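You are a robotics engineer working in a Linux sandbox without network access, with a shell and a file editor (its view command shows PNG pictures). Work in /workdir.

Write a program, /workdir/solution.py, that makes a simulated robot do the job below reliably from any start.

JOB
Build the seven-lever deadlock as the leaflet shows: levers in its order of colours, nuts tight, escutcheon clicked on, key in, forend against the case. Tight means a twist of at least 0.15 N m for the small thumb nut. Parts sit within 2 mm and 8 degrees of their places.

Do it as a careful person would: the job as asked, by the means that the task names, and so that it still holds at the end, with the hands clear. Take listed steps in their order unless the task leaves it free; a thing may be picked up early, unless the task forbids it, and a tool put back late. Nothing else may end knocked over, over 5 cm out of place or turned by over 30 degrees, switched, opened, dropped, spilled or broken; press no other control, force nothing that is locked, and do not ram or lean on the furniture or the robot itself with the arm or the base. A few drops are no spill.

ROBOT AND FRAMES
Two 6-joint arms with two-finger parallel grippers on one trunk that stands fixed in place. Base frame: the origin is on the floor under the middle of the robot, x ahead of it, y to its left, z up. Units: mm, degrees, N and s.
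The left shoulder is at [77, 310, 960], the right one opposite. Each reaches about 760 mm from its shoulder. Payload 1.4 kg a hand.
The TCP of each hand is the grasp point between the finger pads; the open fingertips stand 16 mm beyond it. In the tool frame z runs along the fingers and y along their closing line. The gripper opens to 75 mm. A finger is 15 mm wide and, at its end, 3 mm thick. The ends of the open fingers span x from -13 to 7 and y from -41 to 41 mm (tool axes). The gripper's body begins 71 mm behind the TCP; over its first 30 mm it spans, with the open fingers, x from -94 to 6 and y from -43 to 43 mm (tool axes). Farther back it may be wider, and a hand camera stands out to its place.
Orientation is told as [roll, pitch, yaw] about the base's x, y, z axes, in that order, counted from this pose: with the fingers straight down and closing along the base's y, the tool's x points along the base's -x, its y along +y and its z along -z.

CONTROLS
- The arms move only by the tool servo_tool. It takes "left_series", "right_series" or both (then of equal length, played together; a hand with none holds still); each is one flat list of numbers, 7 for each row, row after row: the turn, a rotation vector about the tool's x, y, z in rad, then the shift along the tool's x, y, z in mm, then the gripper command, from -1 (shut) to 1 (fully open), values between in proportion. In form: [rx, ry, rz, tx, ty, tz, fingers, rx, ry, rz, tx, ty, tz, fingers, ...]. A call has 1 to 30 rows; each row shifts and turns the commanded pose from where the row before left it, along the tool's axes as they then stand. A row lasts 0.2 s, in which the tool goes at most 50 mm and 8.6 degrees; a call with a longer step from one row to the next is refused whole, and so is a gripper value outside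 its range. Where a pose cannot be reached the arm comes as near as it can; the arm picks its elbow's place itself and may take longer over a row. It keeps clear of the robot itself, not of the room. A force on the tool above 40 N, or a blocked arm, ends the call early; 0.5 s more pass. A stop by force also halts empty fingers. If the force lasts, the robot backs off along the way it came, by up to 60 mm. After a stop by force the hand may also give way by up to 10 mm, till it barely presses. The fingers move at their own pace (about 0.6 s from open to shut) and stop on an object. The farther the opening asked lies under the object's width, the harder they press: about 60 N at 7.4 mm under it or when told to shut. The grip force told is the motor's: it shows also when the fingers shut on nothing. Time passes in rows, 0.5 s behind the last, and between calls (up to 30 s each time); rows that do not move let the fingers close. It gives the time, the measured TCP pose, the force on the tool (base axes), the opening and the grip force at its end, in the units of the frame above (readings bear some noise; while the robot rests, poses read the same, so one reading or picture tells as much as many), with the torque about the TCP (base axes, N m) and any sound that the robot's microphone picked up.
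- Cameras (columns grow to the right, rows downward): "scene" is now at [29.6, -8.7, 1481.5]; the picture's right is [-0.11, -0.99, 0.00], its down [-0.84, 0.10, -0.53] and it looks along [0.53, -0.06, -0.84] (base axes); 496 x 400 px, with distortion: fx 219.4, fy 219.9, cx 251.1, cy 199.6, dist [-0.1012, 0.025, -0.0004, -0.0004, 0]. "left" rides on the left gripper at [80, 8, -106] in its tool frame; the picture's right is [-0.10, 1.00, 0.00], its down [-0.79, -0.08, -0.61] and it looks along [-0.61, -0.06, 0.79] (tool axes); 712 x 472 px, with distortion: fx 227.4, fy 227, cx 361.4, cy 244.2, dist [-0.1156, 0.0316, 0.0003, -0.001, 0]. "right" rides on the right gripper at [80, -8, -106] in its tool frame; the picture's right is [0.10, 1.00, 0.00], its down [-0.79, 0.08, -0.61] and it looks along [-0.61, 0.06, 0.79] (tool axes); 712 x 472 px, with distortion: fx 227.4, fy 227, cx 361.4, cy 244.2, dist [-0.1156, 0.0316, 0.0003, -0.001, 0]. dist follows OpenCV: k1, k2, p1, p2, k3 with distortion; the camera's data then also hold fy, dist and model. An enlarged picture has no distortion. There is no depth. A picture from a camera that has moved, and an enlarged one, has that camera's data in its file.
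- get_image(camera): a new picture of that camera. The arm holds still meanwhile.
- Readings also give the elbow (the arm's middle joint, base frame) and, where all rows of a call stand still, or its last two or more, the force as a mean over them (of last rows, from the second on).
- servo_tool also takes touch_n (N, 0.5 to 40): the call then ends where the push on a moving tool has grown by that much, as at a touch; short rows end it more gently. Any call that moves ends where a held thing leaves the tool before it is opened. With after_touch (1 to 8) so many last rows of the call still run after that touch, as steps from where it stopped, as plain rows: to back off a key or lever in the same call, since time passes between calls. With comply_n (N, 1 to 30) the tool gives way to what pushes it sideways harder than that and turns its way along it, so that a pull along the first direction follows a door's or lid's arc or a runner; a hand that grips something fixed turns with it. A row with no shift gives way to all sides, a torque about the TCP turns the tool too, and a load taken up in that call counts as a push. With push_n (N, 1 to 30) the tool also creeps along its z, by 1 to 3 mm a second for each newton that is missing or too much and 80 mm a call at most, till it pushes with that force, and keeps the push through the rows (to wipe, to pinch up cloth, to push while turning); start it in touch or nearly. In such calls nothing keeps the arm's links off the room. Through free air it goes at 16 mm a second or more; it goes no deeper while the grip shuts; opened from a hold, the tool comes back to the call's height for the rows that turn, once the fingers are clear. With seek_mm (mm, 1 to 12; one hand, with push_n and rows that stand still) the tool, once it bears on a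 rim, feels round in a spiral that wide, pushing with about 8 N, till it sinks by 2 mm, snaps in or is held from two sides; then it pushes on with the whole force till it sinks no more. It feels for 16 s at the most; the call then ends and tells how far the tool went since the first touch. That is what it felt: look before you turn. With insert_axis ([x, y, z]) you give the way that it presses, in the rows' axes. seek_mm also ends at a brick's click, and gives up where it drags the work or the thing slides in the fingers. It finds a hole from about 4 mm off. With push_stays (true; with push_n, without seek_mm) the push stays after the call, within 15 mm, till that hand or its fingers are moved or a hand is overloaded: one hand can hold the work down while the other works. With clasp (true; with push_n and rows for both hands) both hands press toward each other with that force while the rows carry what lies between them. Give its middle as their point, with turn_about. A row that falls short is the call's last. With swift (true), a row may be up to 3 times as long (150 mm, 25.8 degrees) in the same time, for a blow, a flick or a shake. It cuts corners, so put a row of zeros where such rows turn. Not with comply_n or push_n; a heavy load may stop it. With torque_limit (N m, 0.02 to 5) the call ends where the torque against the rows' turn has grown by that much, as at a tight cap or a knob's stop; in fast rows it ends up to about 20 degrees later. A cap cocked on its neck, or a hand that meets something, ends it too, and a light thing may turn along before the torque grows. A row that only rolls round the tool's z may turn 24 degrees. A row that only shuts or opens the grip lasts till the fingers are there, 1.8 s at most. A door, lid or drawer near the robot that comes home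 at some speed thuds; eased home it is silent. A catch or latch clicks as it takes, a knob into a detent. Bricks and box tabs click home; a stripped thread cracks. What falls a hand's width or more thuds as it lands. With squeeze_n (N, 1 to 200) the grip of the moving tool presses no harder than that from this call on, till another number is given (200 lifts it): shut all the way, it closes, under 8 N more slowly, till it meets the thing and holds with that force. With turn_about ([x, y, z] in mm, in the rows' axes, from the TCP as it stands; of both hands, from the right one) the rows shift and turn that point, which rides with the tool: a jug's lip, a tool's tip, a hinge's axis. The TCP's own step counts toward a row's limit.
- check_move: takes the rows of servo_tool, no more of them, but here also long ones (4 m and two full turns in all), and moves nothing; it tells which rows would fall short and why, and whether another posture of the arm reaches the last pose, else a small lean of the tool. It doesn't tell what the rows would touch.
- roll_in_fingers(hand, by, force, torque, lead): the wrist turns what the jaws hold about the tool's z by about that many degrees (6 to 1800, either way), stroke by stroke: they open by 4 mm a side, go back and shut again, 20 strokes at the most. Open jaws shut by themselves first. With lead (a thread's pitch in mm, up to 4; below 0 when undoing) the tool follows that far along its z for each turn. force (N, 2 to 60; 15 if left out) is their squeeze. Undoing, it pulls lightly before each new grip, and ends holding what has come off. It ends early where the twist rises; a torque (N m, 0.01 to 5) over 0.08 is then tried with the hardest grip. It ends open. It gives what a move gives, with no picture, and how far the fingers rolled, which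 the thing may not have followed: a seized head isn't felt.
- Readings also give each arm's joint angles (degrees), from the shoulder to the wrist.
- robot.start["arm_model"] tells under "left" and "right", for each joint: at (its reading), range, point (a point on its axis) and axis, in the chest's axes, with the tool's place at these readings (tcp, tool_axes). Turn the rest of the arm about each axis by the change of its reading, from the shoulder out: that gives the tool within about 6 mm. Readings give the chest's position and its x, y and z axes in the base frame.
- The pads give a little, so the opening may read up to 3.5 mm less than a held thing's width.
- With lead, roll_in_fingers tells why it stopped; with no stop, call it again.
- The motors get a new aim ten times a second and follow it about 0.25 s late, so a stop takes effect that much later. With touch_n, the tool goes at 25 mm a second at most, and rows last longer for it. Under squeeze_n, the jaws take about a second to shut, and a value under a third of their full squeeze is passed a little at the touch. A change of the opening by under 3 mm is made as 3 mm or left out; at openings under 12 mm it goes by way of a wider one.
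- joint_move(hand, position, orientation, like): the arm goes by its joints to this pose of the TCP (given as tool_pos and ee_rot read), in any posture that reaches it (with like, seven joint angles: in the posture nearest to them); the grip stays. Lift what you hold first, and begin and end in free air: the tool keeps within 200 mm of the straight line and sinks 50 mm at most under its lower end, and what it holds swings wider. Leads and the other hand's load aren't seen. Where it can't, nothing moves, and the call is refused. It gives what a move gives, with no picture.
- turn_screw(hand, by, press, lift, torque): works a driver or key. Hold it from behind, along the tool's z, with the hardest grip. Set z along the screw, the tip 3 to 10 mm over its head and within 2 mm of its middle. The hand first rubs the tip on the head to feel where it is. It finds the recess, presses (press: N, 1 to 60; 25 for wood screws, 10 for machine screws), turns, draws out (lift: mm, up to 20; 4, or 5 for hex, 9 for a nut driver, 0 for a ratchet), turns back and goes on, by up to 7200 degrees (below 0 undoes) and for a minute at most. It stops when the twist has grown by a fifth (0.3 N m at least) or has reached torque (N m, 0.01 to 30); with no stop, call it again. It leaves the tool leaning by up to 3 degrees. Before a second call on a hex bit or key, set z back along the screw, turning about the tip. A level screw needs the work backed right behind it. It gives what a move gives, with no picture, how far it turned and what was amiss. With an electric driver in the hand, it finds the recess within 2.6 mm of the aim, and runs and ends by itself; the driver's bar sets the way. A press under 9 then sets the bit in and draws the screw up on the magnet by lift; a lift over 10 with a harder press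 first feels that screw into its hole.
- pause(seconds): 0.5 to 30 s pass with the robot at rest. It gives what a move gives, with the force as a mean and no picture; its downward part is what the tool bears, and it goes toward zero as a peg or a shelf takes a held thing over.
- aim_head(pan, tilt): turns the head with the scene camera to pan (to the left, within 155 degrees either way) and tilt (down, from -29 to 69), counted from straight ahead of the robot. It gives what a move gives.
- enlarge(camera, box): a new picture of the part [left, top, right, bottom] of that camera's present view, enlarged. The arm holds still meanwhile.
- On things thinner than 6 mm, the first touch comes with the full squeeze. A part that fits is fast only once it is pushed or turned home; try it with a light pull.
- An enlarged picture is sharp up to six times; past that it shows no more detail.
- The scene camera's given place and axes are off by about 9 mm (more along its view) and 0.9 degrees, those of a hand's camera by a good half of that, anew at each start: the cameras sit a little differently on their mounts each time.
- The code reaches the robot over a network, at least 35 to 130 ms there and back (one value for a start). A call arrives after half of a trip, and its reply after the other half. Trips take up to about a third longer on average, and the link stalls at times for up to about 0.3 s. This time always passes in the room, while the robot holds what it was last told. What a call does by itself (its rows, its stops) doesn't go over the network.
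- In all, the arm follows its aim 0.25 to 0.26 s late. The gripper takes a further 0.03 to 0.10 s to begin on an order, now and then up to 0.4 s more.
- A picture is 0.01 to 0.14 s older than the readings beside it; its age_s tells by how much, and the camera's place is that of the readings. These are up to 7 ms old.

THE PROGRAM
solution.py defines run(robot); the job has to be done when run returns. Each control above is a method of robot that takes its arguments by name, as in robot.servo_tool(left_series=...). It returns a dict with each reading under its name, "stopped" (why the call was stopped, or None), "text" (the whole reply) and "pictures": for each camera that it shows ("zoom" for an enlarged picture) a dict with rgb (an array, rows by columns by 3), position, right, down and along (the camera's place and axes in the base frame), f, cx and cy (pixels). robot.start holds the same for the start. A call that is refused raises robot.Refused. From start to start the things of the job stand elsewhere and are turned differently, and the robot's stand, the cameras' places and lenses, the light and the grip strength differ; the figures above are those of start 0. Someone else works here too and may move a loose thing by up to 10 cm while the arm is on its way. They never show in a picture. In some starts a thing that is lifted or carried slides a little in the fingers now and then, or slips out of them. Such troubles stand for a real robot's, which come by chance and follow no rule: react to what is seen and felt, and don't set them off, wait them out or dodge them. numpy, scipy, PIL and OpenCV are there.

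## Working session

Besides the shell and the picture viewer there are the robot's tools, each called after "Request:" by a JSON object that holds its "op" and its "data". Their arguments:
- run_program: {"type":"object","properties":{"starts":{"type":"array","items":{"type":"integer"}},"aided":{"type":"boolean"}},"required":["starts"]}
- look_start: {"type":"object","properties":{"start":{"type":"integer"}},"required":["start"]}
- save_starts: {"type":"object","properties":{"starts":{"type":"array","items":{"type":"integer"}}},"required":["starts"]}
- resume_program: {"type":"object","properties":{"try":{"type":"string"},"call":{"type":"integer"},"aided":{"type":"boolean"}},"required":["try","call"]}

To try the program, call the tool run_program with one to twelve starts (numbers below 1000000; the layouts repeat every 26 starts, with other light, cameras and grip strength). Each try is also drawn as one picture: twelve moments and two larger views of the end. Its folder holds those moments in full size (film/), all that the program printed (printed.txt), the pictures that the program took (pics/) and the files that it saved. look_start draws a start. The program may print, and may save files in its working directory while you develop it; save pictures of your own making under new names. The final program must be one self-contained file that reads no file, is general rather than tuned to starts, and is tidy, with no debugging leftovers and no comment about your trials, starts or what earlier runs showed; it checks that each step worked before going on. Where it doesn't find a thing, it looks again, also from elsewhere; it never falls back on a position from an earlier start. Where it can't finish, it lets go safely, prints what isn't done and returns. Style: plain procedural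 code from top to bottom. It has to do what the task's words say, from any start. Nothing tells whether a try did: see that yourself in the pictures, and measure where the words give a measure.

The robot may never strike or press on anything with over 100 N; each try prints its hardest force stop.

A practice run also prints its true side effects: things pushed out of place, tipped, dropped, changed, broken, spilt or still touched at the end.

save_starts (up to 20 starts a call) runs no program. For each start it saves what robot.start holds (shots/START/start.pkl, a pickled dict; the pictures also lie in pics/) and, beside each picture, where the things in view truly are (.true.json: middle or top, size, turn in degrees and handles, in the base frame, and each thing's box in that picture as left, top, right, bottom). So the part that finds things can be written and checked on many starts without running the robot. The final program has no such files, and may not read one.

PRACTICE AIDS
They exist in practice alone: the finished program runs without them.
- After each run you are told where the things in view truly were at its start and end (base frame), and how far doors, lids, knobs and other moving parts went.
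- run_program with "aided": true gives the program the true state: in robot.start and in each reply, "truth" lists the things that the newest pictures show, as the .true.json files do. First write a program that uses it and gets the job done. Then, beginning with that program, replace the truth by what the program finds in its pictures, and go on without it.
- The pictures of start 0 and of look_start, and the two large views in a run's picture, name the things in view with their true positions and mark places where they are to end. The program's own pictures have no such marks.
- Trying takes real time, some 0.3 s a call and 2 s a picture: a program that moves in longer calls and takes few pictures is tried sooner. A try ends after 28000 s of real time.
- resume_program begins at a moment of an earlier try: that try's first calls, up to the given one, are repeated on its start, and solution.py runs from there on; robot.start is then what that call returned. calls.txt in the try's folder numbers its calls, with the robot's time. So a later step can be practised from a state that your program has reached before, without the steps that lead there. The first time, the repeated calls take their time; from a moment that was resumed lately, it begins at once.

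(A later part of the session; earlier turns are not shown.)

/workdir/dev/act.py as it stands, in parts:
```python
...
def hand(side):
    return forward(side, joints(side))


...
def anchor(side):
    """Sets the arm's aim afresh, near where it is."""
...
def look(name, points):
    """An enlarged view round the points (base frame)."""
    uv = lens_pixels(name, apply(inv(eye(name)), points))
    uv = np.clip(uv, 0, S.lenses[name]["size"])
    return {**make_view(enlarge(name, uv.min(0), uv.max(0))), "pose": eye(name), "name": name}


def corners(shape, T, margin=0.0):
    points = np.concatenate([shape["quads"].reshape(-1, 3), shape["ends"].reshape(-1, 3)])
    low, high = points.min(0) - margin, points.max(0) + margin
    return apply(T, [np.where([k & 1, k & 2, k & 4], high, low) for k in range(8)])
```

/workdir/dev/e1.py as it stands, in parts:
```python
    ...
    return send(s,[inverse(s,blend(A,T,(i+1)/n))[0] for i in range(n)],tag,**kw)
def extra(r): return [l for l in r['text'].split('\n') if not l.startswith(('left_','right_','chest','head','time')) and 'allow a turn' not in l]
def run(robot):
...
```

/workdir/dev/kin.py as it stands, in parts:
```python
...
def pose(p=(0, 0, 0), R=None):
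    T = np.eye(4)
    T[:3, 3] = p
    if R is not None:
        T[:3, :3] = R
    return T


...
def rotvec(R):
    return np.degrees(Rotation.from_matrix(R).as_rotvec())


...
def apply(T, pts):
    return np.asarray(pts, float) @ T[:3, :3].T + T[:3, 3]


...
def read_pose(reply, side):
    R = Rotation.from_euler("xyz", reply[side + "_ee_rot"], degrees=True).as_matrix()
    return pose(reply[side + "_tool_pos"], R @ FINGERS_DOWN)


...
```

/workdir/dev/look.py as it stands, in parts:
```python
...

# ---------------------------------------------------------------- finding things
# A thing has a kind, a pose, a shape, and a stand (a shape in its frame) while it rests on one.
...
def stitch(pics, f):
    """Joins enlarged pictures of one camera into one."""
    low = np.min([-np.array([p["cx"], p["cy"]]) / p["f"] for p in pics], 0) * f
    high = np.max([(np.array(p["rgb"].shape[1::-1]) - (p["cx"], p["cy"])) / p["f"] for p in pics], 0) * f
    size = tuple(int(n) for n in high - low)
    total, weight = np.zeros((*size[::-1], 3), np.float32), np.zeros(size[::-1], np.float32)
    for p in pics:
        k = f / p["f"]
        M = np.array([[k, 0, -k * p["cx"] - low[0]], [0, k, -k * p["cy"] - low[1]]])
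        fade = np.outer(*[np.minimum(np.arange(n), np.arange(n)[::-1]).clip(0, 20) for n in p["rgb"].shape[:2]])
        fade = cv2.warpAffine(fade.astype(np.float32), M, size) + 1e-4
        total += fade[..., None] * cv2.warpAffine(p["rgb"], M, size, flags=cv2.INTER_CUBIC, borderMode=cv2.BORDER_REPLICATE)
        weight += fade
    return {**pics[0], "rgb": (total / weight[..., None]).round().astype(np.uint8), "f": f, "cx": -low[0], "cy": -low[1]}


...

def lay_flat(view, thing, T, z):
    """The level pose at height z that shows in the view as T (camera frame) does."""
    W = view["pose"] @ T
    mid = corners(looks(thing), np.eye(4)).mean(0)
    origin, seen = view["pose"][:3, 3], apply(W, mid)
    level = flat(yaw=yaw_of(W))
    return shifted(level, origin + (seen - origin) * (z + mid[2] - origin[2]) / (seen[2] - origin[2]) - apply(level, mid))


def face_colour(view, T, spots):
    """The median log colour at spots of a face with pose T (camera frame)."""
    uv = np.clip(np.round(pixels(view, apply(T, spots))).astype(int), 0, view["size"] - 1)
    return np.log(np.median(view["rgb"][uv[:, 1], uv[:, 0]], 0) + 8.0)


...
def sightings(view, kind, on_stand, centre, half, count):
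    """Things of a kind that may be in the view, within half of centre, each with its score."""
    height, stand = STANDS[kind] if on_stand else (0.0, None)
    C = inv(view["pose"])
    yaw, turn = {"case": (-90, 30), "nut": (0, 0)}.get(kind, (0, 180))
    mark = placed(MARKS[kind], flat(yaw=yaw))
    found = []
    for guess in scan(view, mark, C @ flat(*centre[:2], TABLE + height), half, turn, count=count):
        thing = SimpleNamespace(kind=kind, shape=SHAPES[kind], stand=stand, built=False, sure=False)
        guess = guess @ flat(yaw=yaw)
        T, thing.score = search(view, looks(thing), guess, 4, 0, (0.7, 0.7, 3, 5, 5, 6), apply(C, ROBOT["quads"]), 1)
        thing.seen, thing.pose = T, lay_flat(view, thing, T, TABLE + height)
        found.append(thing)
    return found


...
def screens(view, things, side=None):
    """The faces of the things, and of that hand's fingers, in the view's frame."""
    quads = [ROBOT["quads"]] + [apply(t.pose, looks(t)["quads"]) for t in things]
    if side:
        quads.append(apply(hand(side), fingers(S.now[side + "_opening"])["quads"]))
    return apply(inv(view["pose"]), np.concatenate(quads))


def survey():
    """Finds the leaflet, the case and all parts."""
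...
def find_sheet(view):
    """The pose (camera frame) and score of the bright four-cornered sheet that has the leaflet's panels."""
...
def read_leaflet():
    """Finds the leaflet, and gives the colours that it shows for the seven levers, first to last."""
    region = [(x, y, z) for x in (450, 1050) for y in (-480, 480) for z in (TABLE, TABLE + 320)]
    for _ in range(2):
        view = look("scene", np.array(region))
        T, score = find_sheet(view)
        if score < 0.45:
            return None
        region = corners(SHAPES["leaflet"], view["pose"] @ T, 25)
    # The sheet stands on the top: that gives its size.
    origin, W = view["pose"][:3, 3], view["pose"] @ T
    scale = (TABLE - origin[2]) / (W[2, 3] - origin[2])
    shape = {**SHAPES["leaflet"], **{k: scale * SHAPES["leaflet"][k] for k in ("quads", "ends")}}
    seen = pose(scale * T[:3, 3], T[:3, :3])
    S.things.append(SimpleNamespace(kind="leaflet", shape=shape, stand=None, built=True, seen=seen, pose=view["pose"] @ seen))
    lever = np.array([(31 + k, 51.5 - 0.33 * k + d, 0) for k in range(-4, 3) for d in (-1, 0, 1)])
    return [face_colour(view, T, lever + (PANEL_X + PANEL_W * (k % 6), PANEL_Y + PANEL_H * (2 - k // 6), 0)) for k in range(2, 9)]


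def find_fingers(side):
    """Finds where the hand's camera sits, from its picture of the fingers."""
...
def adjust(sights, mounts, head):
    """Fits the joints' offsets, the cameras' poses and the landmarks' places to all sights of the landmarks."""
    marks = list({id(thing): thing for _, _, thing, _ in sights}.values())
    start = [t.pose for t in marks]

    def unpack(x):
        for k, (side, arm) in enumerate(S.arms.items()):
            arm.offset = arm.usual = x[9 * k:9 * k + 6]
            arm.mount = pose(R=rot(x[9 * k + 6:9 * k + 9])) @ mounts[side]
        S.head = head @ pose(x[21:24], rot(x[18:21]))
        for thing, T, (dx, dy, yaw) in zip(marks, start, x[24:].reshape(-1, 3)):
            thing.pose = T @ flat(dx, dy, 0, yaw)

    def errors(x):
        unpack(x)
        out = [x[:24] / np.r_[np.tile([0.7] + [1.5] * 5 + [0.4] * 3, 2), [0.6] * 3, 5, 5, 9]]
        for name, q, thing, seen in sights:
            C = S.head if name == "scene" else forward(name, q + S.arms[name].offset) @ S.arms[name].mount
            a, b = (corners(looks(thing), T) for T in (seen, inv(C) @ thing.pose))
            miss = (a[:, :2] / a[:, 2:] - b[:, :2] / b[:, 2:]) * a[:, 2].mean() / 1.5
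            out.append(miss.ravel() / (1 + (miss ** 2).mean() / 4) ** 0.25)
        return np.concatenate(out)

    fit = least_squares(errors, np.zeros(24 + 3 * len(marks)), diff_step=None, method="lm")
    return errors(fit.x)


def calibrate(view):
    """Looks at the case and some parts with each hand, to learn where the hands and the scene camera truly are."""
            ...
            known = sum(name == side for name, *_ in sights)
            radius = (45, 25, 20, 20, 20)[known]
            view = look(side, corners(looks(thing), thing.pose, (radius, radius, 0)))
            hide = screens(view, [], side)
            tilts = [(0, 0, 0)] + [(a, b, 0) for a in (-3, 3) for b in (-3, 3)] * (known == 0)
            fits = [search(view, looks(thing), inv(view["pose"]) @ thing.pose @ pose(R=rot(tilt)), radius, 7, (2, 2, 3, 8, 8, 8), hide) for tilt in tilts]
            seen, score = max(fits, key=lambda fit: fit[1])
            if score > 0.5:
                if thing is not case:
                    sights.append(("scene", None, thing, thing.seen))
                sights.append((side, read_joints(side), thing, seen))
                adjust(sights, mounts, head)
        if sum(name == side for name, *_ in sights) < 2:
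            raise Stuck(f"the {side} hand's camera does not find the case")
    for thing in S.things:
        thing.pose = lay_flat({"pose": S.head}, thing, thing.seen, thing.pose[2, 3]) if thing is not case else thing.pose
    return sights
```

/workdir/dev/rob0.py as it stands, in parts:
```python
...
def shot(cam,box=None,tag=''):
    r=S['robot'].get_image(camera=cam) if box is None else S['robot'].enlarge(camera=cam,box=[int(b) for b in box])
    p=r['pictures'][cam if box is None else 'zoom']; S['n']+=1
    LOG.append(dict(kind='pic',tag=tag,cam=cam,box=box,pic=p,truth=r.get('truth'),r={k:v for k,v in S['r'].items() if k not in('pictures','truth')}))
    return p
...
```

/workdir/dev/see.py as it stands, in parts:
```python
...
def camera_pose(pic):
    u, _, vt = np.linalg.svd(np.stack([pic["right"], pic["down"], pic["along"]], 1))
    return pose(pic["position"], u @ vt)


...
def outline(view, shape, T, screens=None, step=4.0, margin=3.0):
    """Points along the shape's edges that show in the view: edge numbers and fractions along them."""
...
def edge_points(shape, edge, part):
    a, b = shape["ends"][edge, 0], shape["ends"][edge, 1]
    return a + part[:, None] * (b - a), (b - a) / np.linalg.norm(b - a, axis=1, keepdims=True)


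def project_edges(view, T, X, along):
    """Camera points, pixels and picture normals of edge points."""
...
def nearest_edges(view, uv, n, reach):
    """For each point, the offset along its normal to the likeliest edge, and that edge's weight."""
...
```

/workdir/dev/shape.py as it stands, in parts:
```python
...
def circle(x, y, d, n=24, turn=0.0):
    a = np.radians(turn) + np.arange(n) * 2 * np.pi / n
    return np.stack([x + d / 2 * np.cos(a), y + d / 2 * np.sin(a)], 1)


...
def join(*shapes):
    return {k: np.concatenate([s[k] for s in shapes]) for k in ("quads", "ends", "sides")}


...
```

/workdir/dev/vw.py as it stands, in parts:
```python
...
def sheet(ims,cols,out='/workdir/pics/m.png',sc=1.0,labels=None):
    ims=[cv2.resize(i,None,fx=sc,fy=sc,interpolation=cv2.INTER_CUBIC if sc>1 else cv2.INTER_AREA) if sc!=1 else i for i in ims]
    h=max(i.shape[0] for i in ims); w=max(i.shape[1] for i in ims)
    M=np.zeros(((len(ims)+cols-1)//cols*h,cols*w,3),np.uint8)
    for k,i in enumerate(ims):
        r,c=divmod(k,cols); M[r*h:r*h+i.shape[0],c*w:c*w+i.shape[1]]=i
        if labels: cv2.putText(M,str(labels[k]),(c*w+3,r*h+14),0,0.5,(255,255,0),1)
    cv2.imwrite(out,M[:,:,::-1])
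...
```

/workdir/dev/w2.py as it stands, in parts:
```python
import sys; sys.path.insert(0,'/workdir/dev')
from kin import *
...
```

View /workdir/pics/m.png

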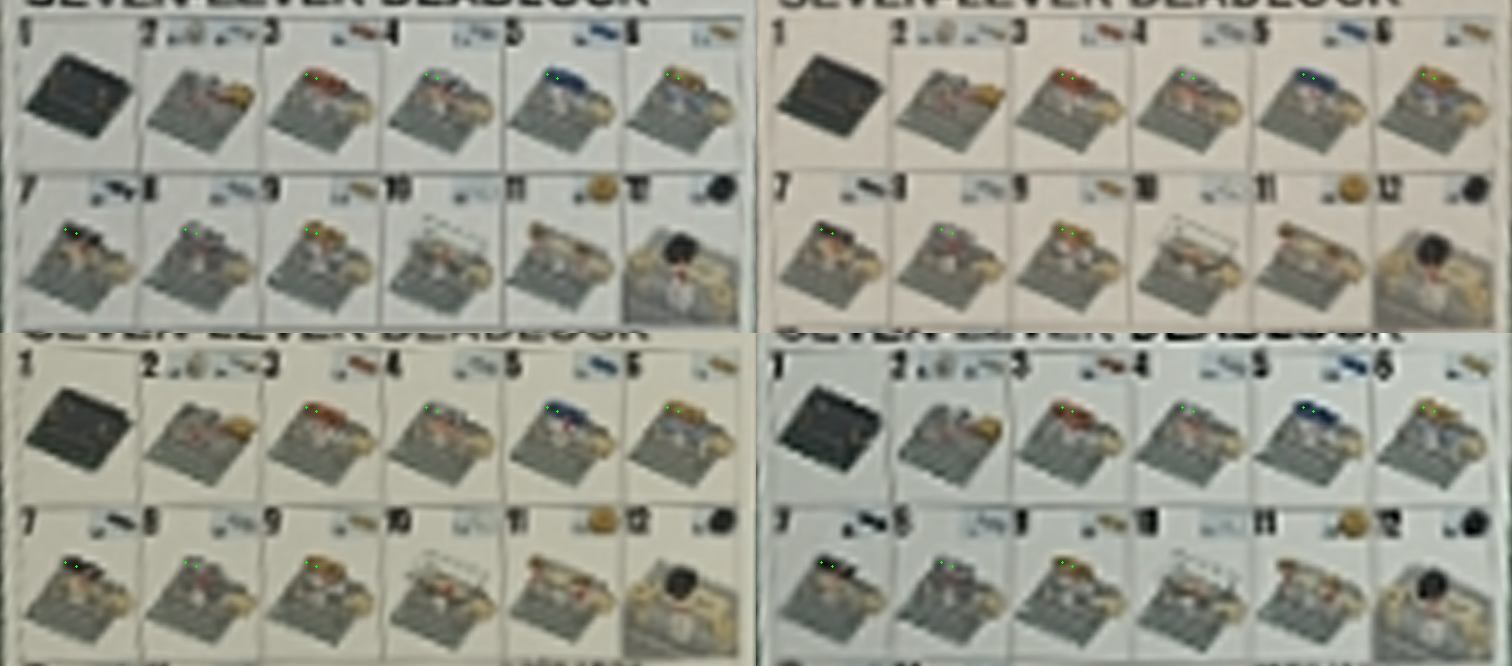

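```bash
cd /workdir/dev; df -h /workdir | tail -1; python3 - <<'E'
s=open('look.py').read()
a=s.index("    for _ in range(2):\n        view = look(\"scene\""); b=s.index("    return [face_colour(view, T, lever")
s=s[:a]+'''    for least in (0.3, 0.5):
        view = look("scene", np.array(region))
        T, score = find_sheet(view)
        if score < least:
            return None
        region = corners(SHAPES["leaflet"], view["pose"] @ T, 25)
    S.things.append(SimpleNamespace(kind="leaflet", shape=SHAPES["leaflet"], stand=None, built=True, seen=T, pose=view["pose"] @ T))
    lever = np.array([(32.5 + k, 51.5 - 0.33 * k + d, 0) for k in range(-4, 3) for d in (-1, 0, 1)])
'''+s[b:]
s=s.replace('''        thing.pose = lay_flat({"pose": S.head}, thing, thing.seen, thing.pose[2, 3]) if thing is not case else thing.pose
''','''        if thing is not case:
            thing.pose = S.head @ thing.seen if thing.kind == "leaflet" else lay_flat(S.head, thing, thing.seen, thing.pose[2, 3])
''')
s=s.replace('''def lay_flat(view, thing, T, z):
    """The level pose at height z that shows in the view as T (camera frame) does."""
    W = view["pose"] @ T''','''def lay_flat(C, thing, T, z):
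    """The level pose at height z that shows to the camera at C as T (camera frame) does."""
    W = C @ T''').replace('origin, seen = view["pose"][:3, 3], apply(W, mid)','origin, seen = C[:3, 3], apply(W, mid)').replace("lay_flat(view, thing, T, TABLE + height)",'lay_flat(view["pose"], thing, T, TABLE + height)')
s=s.replace(", diff_step=None","")
open('look.py','w').write(s)
E
cat > job.py <<'E'
from look import *

# ---------------------------------------------------------------- the job


def begin(robot):
    S.robot, S.now = robot, dict(robot.start)
    S.things, S.stands, S.held, S.in_hand, S.working = [], [], None, None, None
    pictures = robot.start["pictures"]
    S.lenses = {name: {"f": p["f"], "cx": p["cx"], "cy": p["cy"], "dist": p["dist"], "size": np.array(p["rgb"].shape[1::-1], float)}
                for name, p in pictures.items()}
    S.arms = {side: SimpleNamespace(offset=np.zeros(6), usual=np.zeros(6), bias=np.zeros(6), way=np.zeros(6), opening=75.0, lost=False,
                                    mount=inv(read_pose(S.now, side)) @ camera_pose(pictures[side])) for side in SIGN}
    for side in SIGN:
        anchor(side)
    command("aim_head", pan=0, tilt=56)
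    S.head = camera_pose(command("get_image", camera="scene")["pictures"]["scene"])


def prepare():
    S.colours = read_leaflet()
    view = survey()
    for side in SIGN:
        find_fingers(side)
    calibrate(view)
E
cat > build.py <<'E'
import re
head='''"""Builds the seven-lever deadlock as its leaflet shows.

Things are found by fitting their shapes to the edges in the cameras' pictures. The arms' errors are learnt
from pictures of the case, and each part is lined up with its place by the camera of the hand that holds it.
"""
from types import SimpleNamespace

import cv2
import numpy as np
from scipy.optimize import least_squares, linear_sum_assignment
from scipy.spatial.transform import Rotation
'''
import os
out=head
for m in ('kin','shape','parts','see','act','plan','look','grasp','fit','job'):
    if os.path.exists(f'/workdir/dev/{m}.py'):
        s=open(f'/workdir/dev/{m}.py').read(); out+='\n\n'+s[s.index('# ------'):].rstrip()+'\n'
open('/workdir/dev/full.py','w').write(out); print(out.count('\n'),'lines')
E
cat > harness.py <<'E'
import sys,pickle,time,traceback,os,json; sys.path.insert(0,'/workdir/dev')
import numpy as np, cv2
import full as F
from full import S
np.set_printoptions(precision=1,suppress=True,linewidth=200)
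H=dict(calls=0,n=0,view=None,depth=0); LOG=open('log.txt','w'); os.makedirs('v',exist_ok=True); T0=time.time()
def fmt(x):
    if isinstance(x,np.ndarray) and x.shape==(4,4): return f"[{x[0,3]:.1f} {x[1,3]:.1f} {x[2,3]:.1f}|{' '.join(f'{a:.1f}' for a in F.rotvec(x[:3,:3]))}]"
    if isinstance(x,(float,np.floating)): return f'{x:.2f}'
    if hasattr(x,'kind'): return x.kind
    if isinstance(x,(tuple,list)): return '('+' '.join(fmt(a) for a in x[:8])+')'
    if isinstance(x,dict): return '{}'
    return str(x)
def note(*a): print(f"{H['calls']} {S.now['time_s']:.0f}s v{H['n']}",*[fmt(x) for x in a],file=LOG,flush=True)
F.note=note
def overlay(view,shape,T,screens,im,col):
    X,al=F.edge_points(shape,*F.outline(view,shape,T,screens,step=4))
    if not len(X): return
    P,uv,n=F.project_edges(view,T,X,al); off,w=F.nearest_edges(view,uv,n,1.0)
    for p,ww in zip(uv,w): cv2.circle(im,(int(p[0]*16),int(p[1]*16)),12,col if ww>0.3 else (255,0,0),-1,cv2.LINE_AA,4)
def flush():
    v=H['view']; H['view']=None
    if v is None: return
    im=(255*(v['rgb']/255.)**.7).astype(np.uint8)
    fits=v.get('fits',{})
    if v['name']=='scene' and v['size'][0]>1000:
        for t in S.things: overlay(v,t.shape,F.inv(v['pose'])@t.pose if t.kind!='leaflet' else t.seen,None,im,(0,255,255))
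    else:
        for k,(sh,T,scr,s) in enumerate(fits.values()):
            overlay(v,sh,T,scr,im,[(0,255,255),(255,255,0),(255,0,255)][k%3]); cv2.putText(im,f'{s:.2f}',(80+50*k,14),0,.5,(255,255,0),1)
    cv2.imwrite(f"v/{v['n']}.jpg",im[...,::-1])
    pickle.dump({**{k:v[k] for k in('f','c','pose','name','hand','opening')},'png':cv2.imencode('.jpg',v['rgb'],[1,97])[1],'fits':[(len(sh['ends']),T,s) for sh,T,scr,s in fits.values()],'held':v['held']},open(f"v/{v['n']}.pkl",'wb'))
def viewer(f):
    def g(*a,**k):
        flush(); v=f(*a,**k); H['n']+=1; v['n']=H['n']; H['view']=v; s=v['name']
        v['hand']=F.hand(s) if s!='scene' else None; v['opening']=S.now.get(s+'_opening'); v['held']=S.held and S.held.kind; return v
    return g
F.look=viewer(F.look); F.top_view=viewer(F.top_view)
_refine=F.refine
def refine(view,shape,T,prior,spread,screens=None,**k):
    T,s=_refine(view,shape,T,prior,spread,screens,**k); d=view.setdefault('fits',{}); key=len(shape['ends'])
    if key not in d or s>d[key][3]: d[key]=(shape,T,screens,s)
    return T,s
F.refine=refine
_command=F.command
def command(control,**a):
    H['calls']+=1; r=_command(control,**a)
    ex=[l for l in r['text'].split('\n') if not l.startswith(('left_','right_','chest','head','time')) and 'allow a turn' not in l and l.strip()]
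    if r.get('stopped') or (ex and control not in('enlarge','get_image')): note('!',control,r.get('stopped'),' / '.join(ex)[:300])
    return r
F.command=command
def save(name):
    d={k:v for k,v in vars(S).items() if k!='robot'}; d['now']={k:v for k,v in S.now.items() if k not in('pictures','truth')}
    pickle.dump((d,H['calls'],H['n']),open(f"cp_{H['calls']}.pkl",'wb')); note('CHECKPOINT',name,f'real {time.time()-T0:.0f}')
def load(robot,path):
    d,H['calls'],H['n']=pickle.load(open(path,'rb')); vars(S).update(d); S.robot=robot; S.now.update(robot.start)
    for t in S.things:
        if t.kind!='lever': t.shape=F.SHAPES[t.kind]
def guard(f):
    def run(robot):
        try: f(robot)
        except Exception: print(traceback.format_exc()[-900:]); LOG.write(traceback.format_exc())
        flush(); LOG.flush()
    return run
E
cat > ../solution.py <<'E'
import sys; sys.path.insert(0,'/workdir/dev')
from harness import *
@guard
def run(robot):
    F.begin(robot)
    _adj=F.adjust
    def adj(sights,*a):
        e=_adj(sights,*a); note('adjust',sights[-1][0],sights[-1][2],np.sqrt((e[24:].reshape(-1,16)**2).mean(1))*1.5); return e
    F.adjust=adj
    F.prepare()
    note([ (t.kind[:3],t.score) for t in S.things[1:9]],[ (t.kind[:3],t.score) for t in S.things[9:]])
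    for s,a in S.arms.items(): note(s,a.usual,a.mount,a.bias)
    for t in S.things: note(t,t.pose)
    save('prepared')
E
python3 build.py; python3 -c "import full"
```

```text
/dev/vda        252G  2.2G   79G   3% /
1042 lines
```

Request:
{"op": "run_program", "data": {"starts": [0,3]}}

```text
start 0: the program ran to its end; ended at 41 s after 40 calls; force stops 0; side effects: none; picture: runs/010_start0/film.png
truly, at the start (base frame, mm): deadlock slide middle [428.0, -296.0, 751.0], turned 108.0 degrees; key guide middle [450.0, -3.0, 751.0], turned -79.0 degrees; deadlock lever middle [428.0, 257.0, 759.0], turned -160.0 degrees; deadlock lever middle [596.0, 258.0, 759.0], turned 164.0 degrees; deadlock lever middle [391.0, 367.0, 759.0], turned -161.0 degrees; deadlock lever middle [571.0, 145.0, 759.0], turned 169.0 degrees; deadlock lever middle [446.0, 202.0, 759.0], turned -165.0 degrees; deadlock lever middle [409.0, 312.0, 759.0], turned -161.0 degrees; deadlock lever middle [583.0, 202.0, 759.0], turned 169.0 degrees; deadlock cover middle [416.0, -130.0, 760.0], turned -98.0 degrees; deadlock key middle [674.0, -136.0, 781.0], turned -68.0 degrees; deadlock forend middle [721.0, -309.0, 763.0], turned -73.0 degrees; small thumb nut middle [556.0, -249.0, 745.0], turned 98.0 degrees; small thumb nut middle [597.0, -337.0, 745.0], turned 122.0 degrees; keyhole escutcheon middle [504.0, -191.0, 746.0], turned 160.0 degrees; long lever rest middle [418.0, 284.0, 749.0], turned -72.0 degrees
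truly, at the end (base frame, mm): deadlock slide middle [428.0, -296.0, 751.0], turned 108.0 degrees; key guide middle [450.0, -3.0, 751.0], turned -79.0 degrees; deadlock lever middle [428.0, 257.0, 759.0], turned -160.0 degrees; deadlock lever middle [596.0, 258.0, 759.0], turned 164.0 degrees; deadlock lever middle [391.0, 367.0, 759.0], turned -161.0 degrees; deadlock lever middle [571.0, 145.0, 759.0], turned 169.0 degrees; deadlock lever middle [446.0, 202.0, 759.0], turned -165.0 degrees; deadlock lever middle [409.0, 312.0, 759.0], turned -161.0 degrees; deadlock lever middle [583.0, 202.0, 759.0], turned 169.0 degrees; deadlock cover middle [416.0, -130.0, 760.0], turned -98.0 degrees; deadlock key middle [674.0, -136.0, 781.0], turned -68.0 degrees; deadlock forend middle [721.0, -309.0, 763.0], turned -73.0 degrees; small thumb nut middle [556.0, -249.0, 745.0], turned 98.0 degrees; small thumb nut middle [597.0, -337.0, 745.0], turned 122.0 degrees; keyhole escutcheon middle [504.0, -191.0, 746.0], turned 160.0 degrees; cover rest middle [416.0, -130.0, 749.0], turned -98.0 degrees

start 3: the program ran to its end; ended at 15 s after 28 calls; force stops 0; side effects: none; picture: runs/010_start3/film.png
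truly, at the start (base frame, mm): deadlock slide middle [252.0, -254.0, 751.0], turned -143.0 degrees; key guide middle [512.0, -21.0, 751.0], turned 20.0 degrees; deadlock lever middle [219.0, 117.0, 759.0], turned 163.0 degrees; deadlock lever middle [459.0, 173.0, 759.0], turned -164.0 degrees; deadlock lever middle [257.0, 226.0, 759.0], turned 162.0 degrees; deadlock lever middle [496.0, 63.0, 759.0], turned -159.0 degrees; deadlock lever middle [200.0, 62.0, 759.0], turned 158.0 degrees; deadlock lever middle [238.0, 171.0, 759.0], turned 162.0 degrees; deadlock lever middle [478.0, 118.0, 759.0], turned -159.0 degrees; deadlock cover middle [270.0, -60.0, 760.0], turned -102.0 degrees; deadlock key middle [517.0, -208.0, 781.0], turned -73.0 degrees; deadlock forend middle [511.0, -364.0, 763.0], turned -69.0 degrees; small thumb nut middle [393.0, -309.0, 745.0], turned 62.0 degrees; small thumb nut middle [256.0, -362.0, 745.0], turned 96.0 degrees; keyhole escutcheon middle [380.0, -225.0, 746.0], turned 31.0 degrees; cover rest middle [270.0, -60.0, 749.0], turned -102.0 degrees
truly, at the end (base frame, mm): deadlock slide middle [252.0, -254.0, 751.0], turned -143.0 degrees; key guide middle [512.0, -21.0, 751.0], turned 20.0 degrees; deadlock lever middle [219.0, 117.0, 759.0], turned 163.0 degrees; deadlock lever middle [459.0, 173.0, 759.0], turned -164.0 degrees; deadlock lever middle [257.0, 226.0, 759.0], turned 162.0 degrees; deadlock lever middle [496.0, 63.0, 759.0], turned -159.0 degrees; deadlock lever middle [200.0, 62.0, 759.0], turned 158.0 degrees; deadlock lever middle [238.0, 171.0, 759.0], turned 162.0 degrees; deadlock lever middle [478.0, 118.0, 759.0], turned -159.0 degrees; deadlock cover middle [270.0, -60.0, 760.0], turned -102.0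 degrees; deadlock key middle [517.0, -208.0, 781.0], turned -73.0 degrees; deadlock forend middle [511.0, -364.0, 763.0], turned -69.0 degrees; small thumb nut middle [393.0, -309.0, 745.0], turned 62.0 degrees; small thumb nut middle [256.0, -362.0, 745.0], turned 96.0 degrees; keyhole escutcheon middle [380.0, -225.0, 746.0], turned 31.0 degrees; cover rest middle [270.0, -60.0, 749.0], turned -102.0 degrees
Traceback (most recent call last):
  File "/workdir/dev/harness.py", line 61, in run
    try: f(robot)
         ~^^^^^^^
  File "solution.py", line 10, in run
    F.prepare()
    ~~~~~~~~~^^
  File "/workdir/dev/full.py", line 1042, in prepare
    calibrate(view)
    ~~~~~~~~~^^^^^^
  File "/workdir/dev/full.py", line 984, in calibrate
    case = of_kind("case")[0]
           ~~~~~~~~~~~~~~~^^^
IndexError: list index out of range
```

```bash
cd /workdir; cat > dev/v.py <<'E'
import sys,cv2,glob; sys.path.insert(0,'/workdir/dev')
from vw import sheet
# v.py RUN_START cols scale ids...
r=glob.glob(f"/workdir/runs/*{sys.argv[1].replace('_','_start')}")[0]; ids=[]
for a in sys.argv[4:]: ids+=list(range(int(a.split('-')[0]),int(a.split('-')[-1])+1))
sheet([cv2.imread(f'{r}/v/{i}.jpg')[...,::-1] for i in ids],int(sys.argv[2]),sc=float(sys.argv[3]),labels=ids)
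E
cat runs/010_start0/log.txt; head -5 runs/010_start0/calls.txt; python3 dev/v.py 10_0 4 0.5 4-17;cp pics/m.png pics/n.png; python3 dev/v.py 10_3 1 0.7 3
```

```text
31 20s v8 adjust left lever [0.2 0.3 0.6]
33 22s v9 adjust left lever [0.2 0.3 0.6 0.2 0.3]
36 34s v10 adjust right case [0.2 0.3 0.6 0.2 0.3 0.1]
38 37s v11 adjust right case [0.2 0.3 0.6 0.2 0.3 0.2 0.4]
40 41s v12 adjust right slide [0.5 0.4 0.5 0.3 0.4 0.7 0.5 0.5 0.4]
40 41s v12 ((cas 0.73) (key 0.85) (for 0.85) (cov 0.69) (sli 0.83) (lev 0.76) (lev 0.72) (lev 0.71)) ((lev 0.71) (lev 0.68) (lev 0.66) (lev 0.64) (gui 0.75) (esc 0.84) (nut 0.86) (nut 0.82))
40 41s v12 left [ 1.1 -1.   0.4 -0.4  1.1 -1.4] [79.1 7.0 -106.1|-28.9 -31.5 91.9] [-0.   0.3 -0.3  0.  -0.1  0.1]
40 41s v12 right [-0.5  0.9 -1.4  2.9  1.1 -0.1] [79.5 -9.6 -101.2|-30.5 -27.9 81.1] [ 0.  -0.2  0.4 -0.2  0.   0.2]
40 41s v12 leaflet [746.8 71.6 756.2|44.1 -46.2 -81.8]
40 41s v12 case [532.2 -10.0 740.0|-0.0 -0.0 -90.3]
40 41s v12 key [671.0 -144.0 746.0|0.0 0.0 -68.3]
40 41s v12 forend [717.0 -317.7 746.0|0.0 0.0 -73.0]
40 41s v12 cover [411.8 -135.3 758.0|-0.0 -0.0 -98.8]
40 41s v12 slide [423.2 -303.7 740.0|0.0 0.0 107.6]
40 41s v12 lever [426.1 253.7 758.0|-0.0 -0.0 -160.1]
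40 41s v12 lever [408.1 309.1 758.0|-0.0 -0.0 -161.1]
40 41s v12 lever [390.3 364.2 758.0|-0.0 -0.0 -160.8]
40 41s v12 lever [444.2 198.4 758.0|-0.0 -0.0 -165.6]
40 41s v12 lever [568.5 140.4 758.0|0.0 0.0 168.5]
40 41s v12 lever [581.9 196.9 758.0|0.0 0.0 168.6]
40 41s v12 lever [594.9 253.7 758.0|0.0 0.0 162.7]
40 41s v12 guide [446.9 -8.1 740.0|0.0 0.0 -83.5]
40 41s v12 escutcheon [499.2 -196.8 740.0|0.0 0.0 155.2]
40 41s v12 nut [591.9 -345.4 740.0|0.0 0.0 0.3]
40 41s v12 nut [551.2 -256.0 740.0|0.0 0.0 0.3]
40 41s v12 CHECKPOINT prepared real 46
1 0.8 s joint_move
2 1.6 s joint_move
3 2.7 s aim_head
4 2.8 s get_image
5 2.9 s enlarge[ WARN:0@0.020] global loadsave.cpp:275 findDecoder imread_('/workdir/runs/010_start0/v/13.jpg'): can't open/read file: check file path/integrity
Traceback (most recent call last):
  File "/workdir/dev/v.py", line 6, in <module>
    sheet([cv2.imread(f'{r}/v/{i}.jpg')[...,::-1] for i in ids],int(sys.argv[2]),sc=float(sys.argv[3]),labels=ids)
           ~~~~~~~~~~~~~~~~~~~~~~~~~~~~^^^^^^^^^^
TypeError: 'NoneType' object is not subscriptable
```

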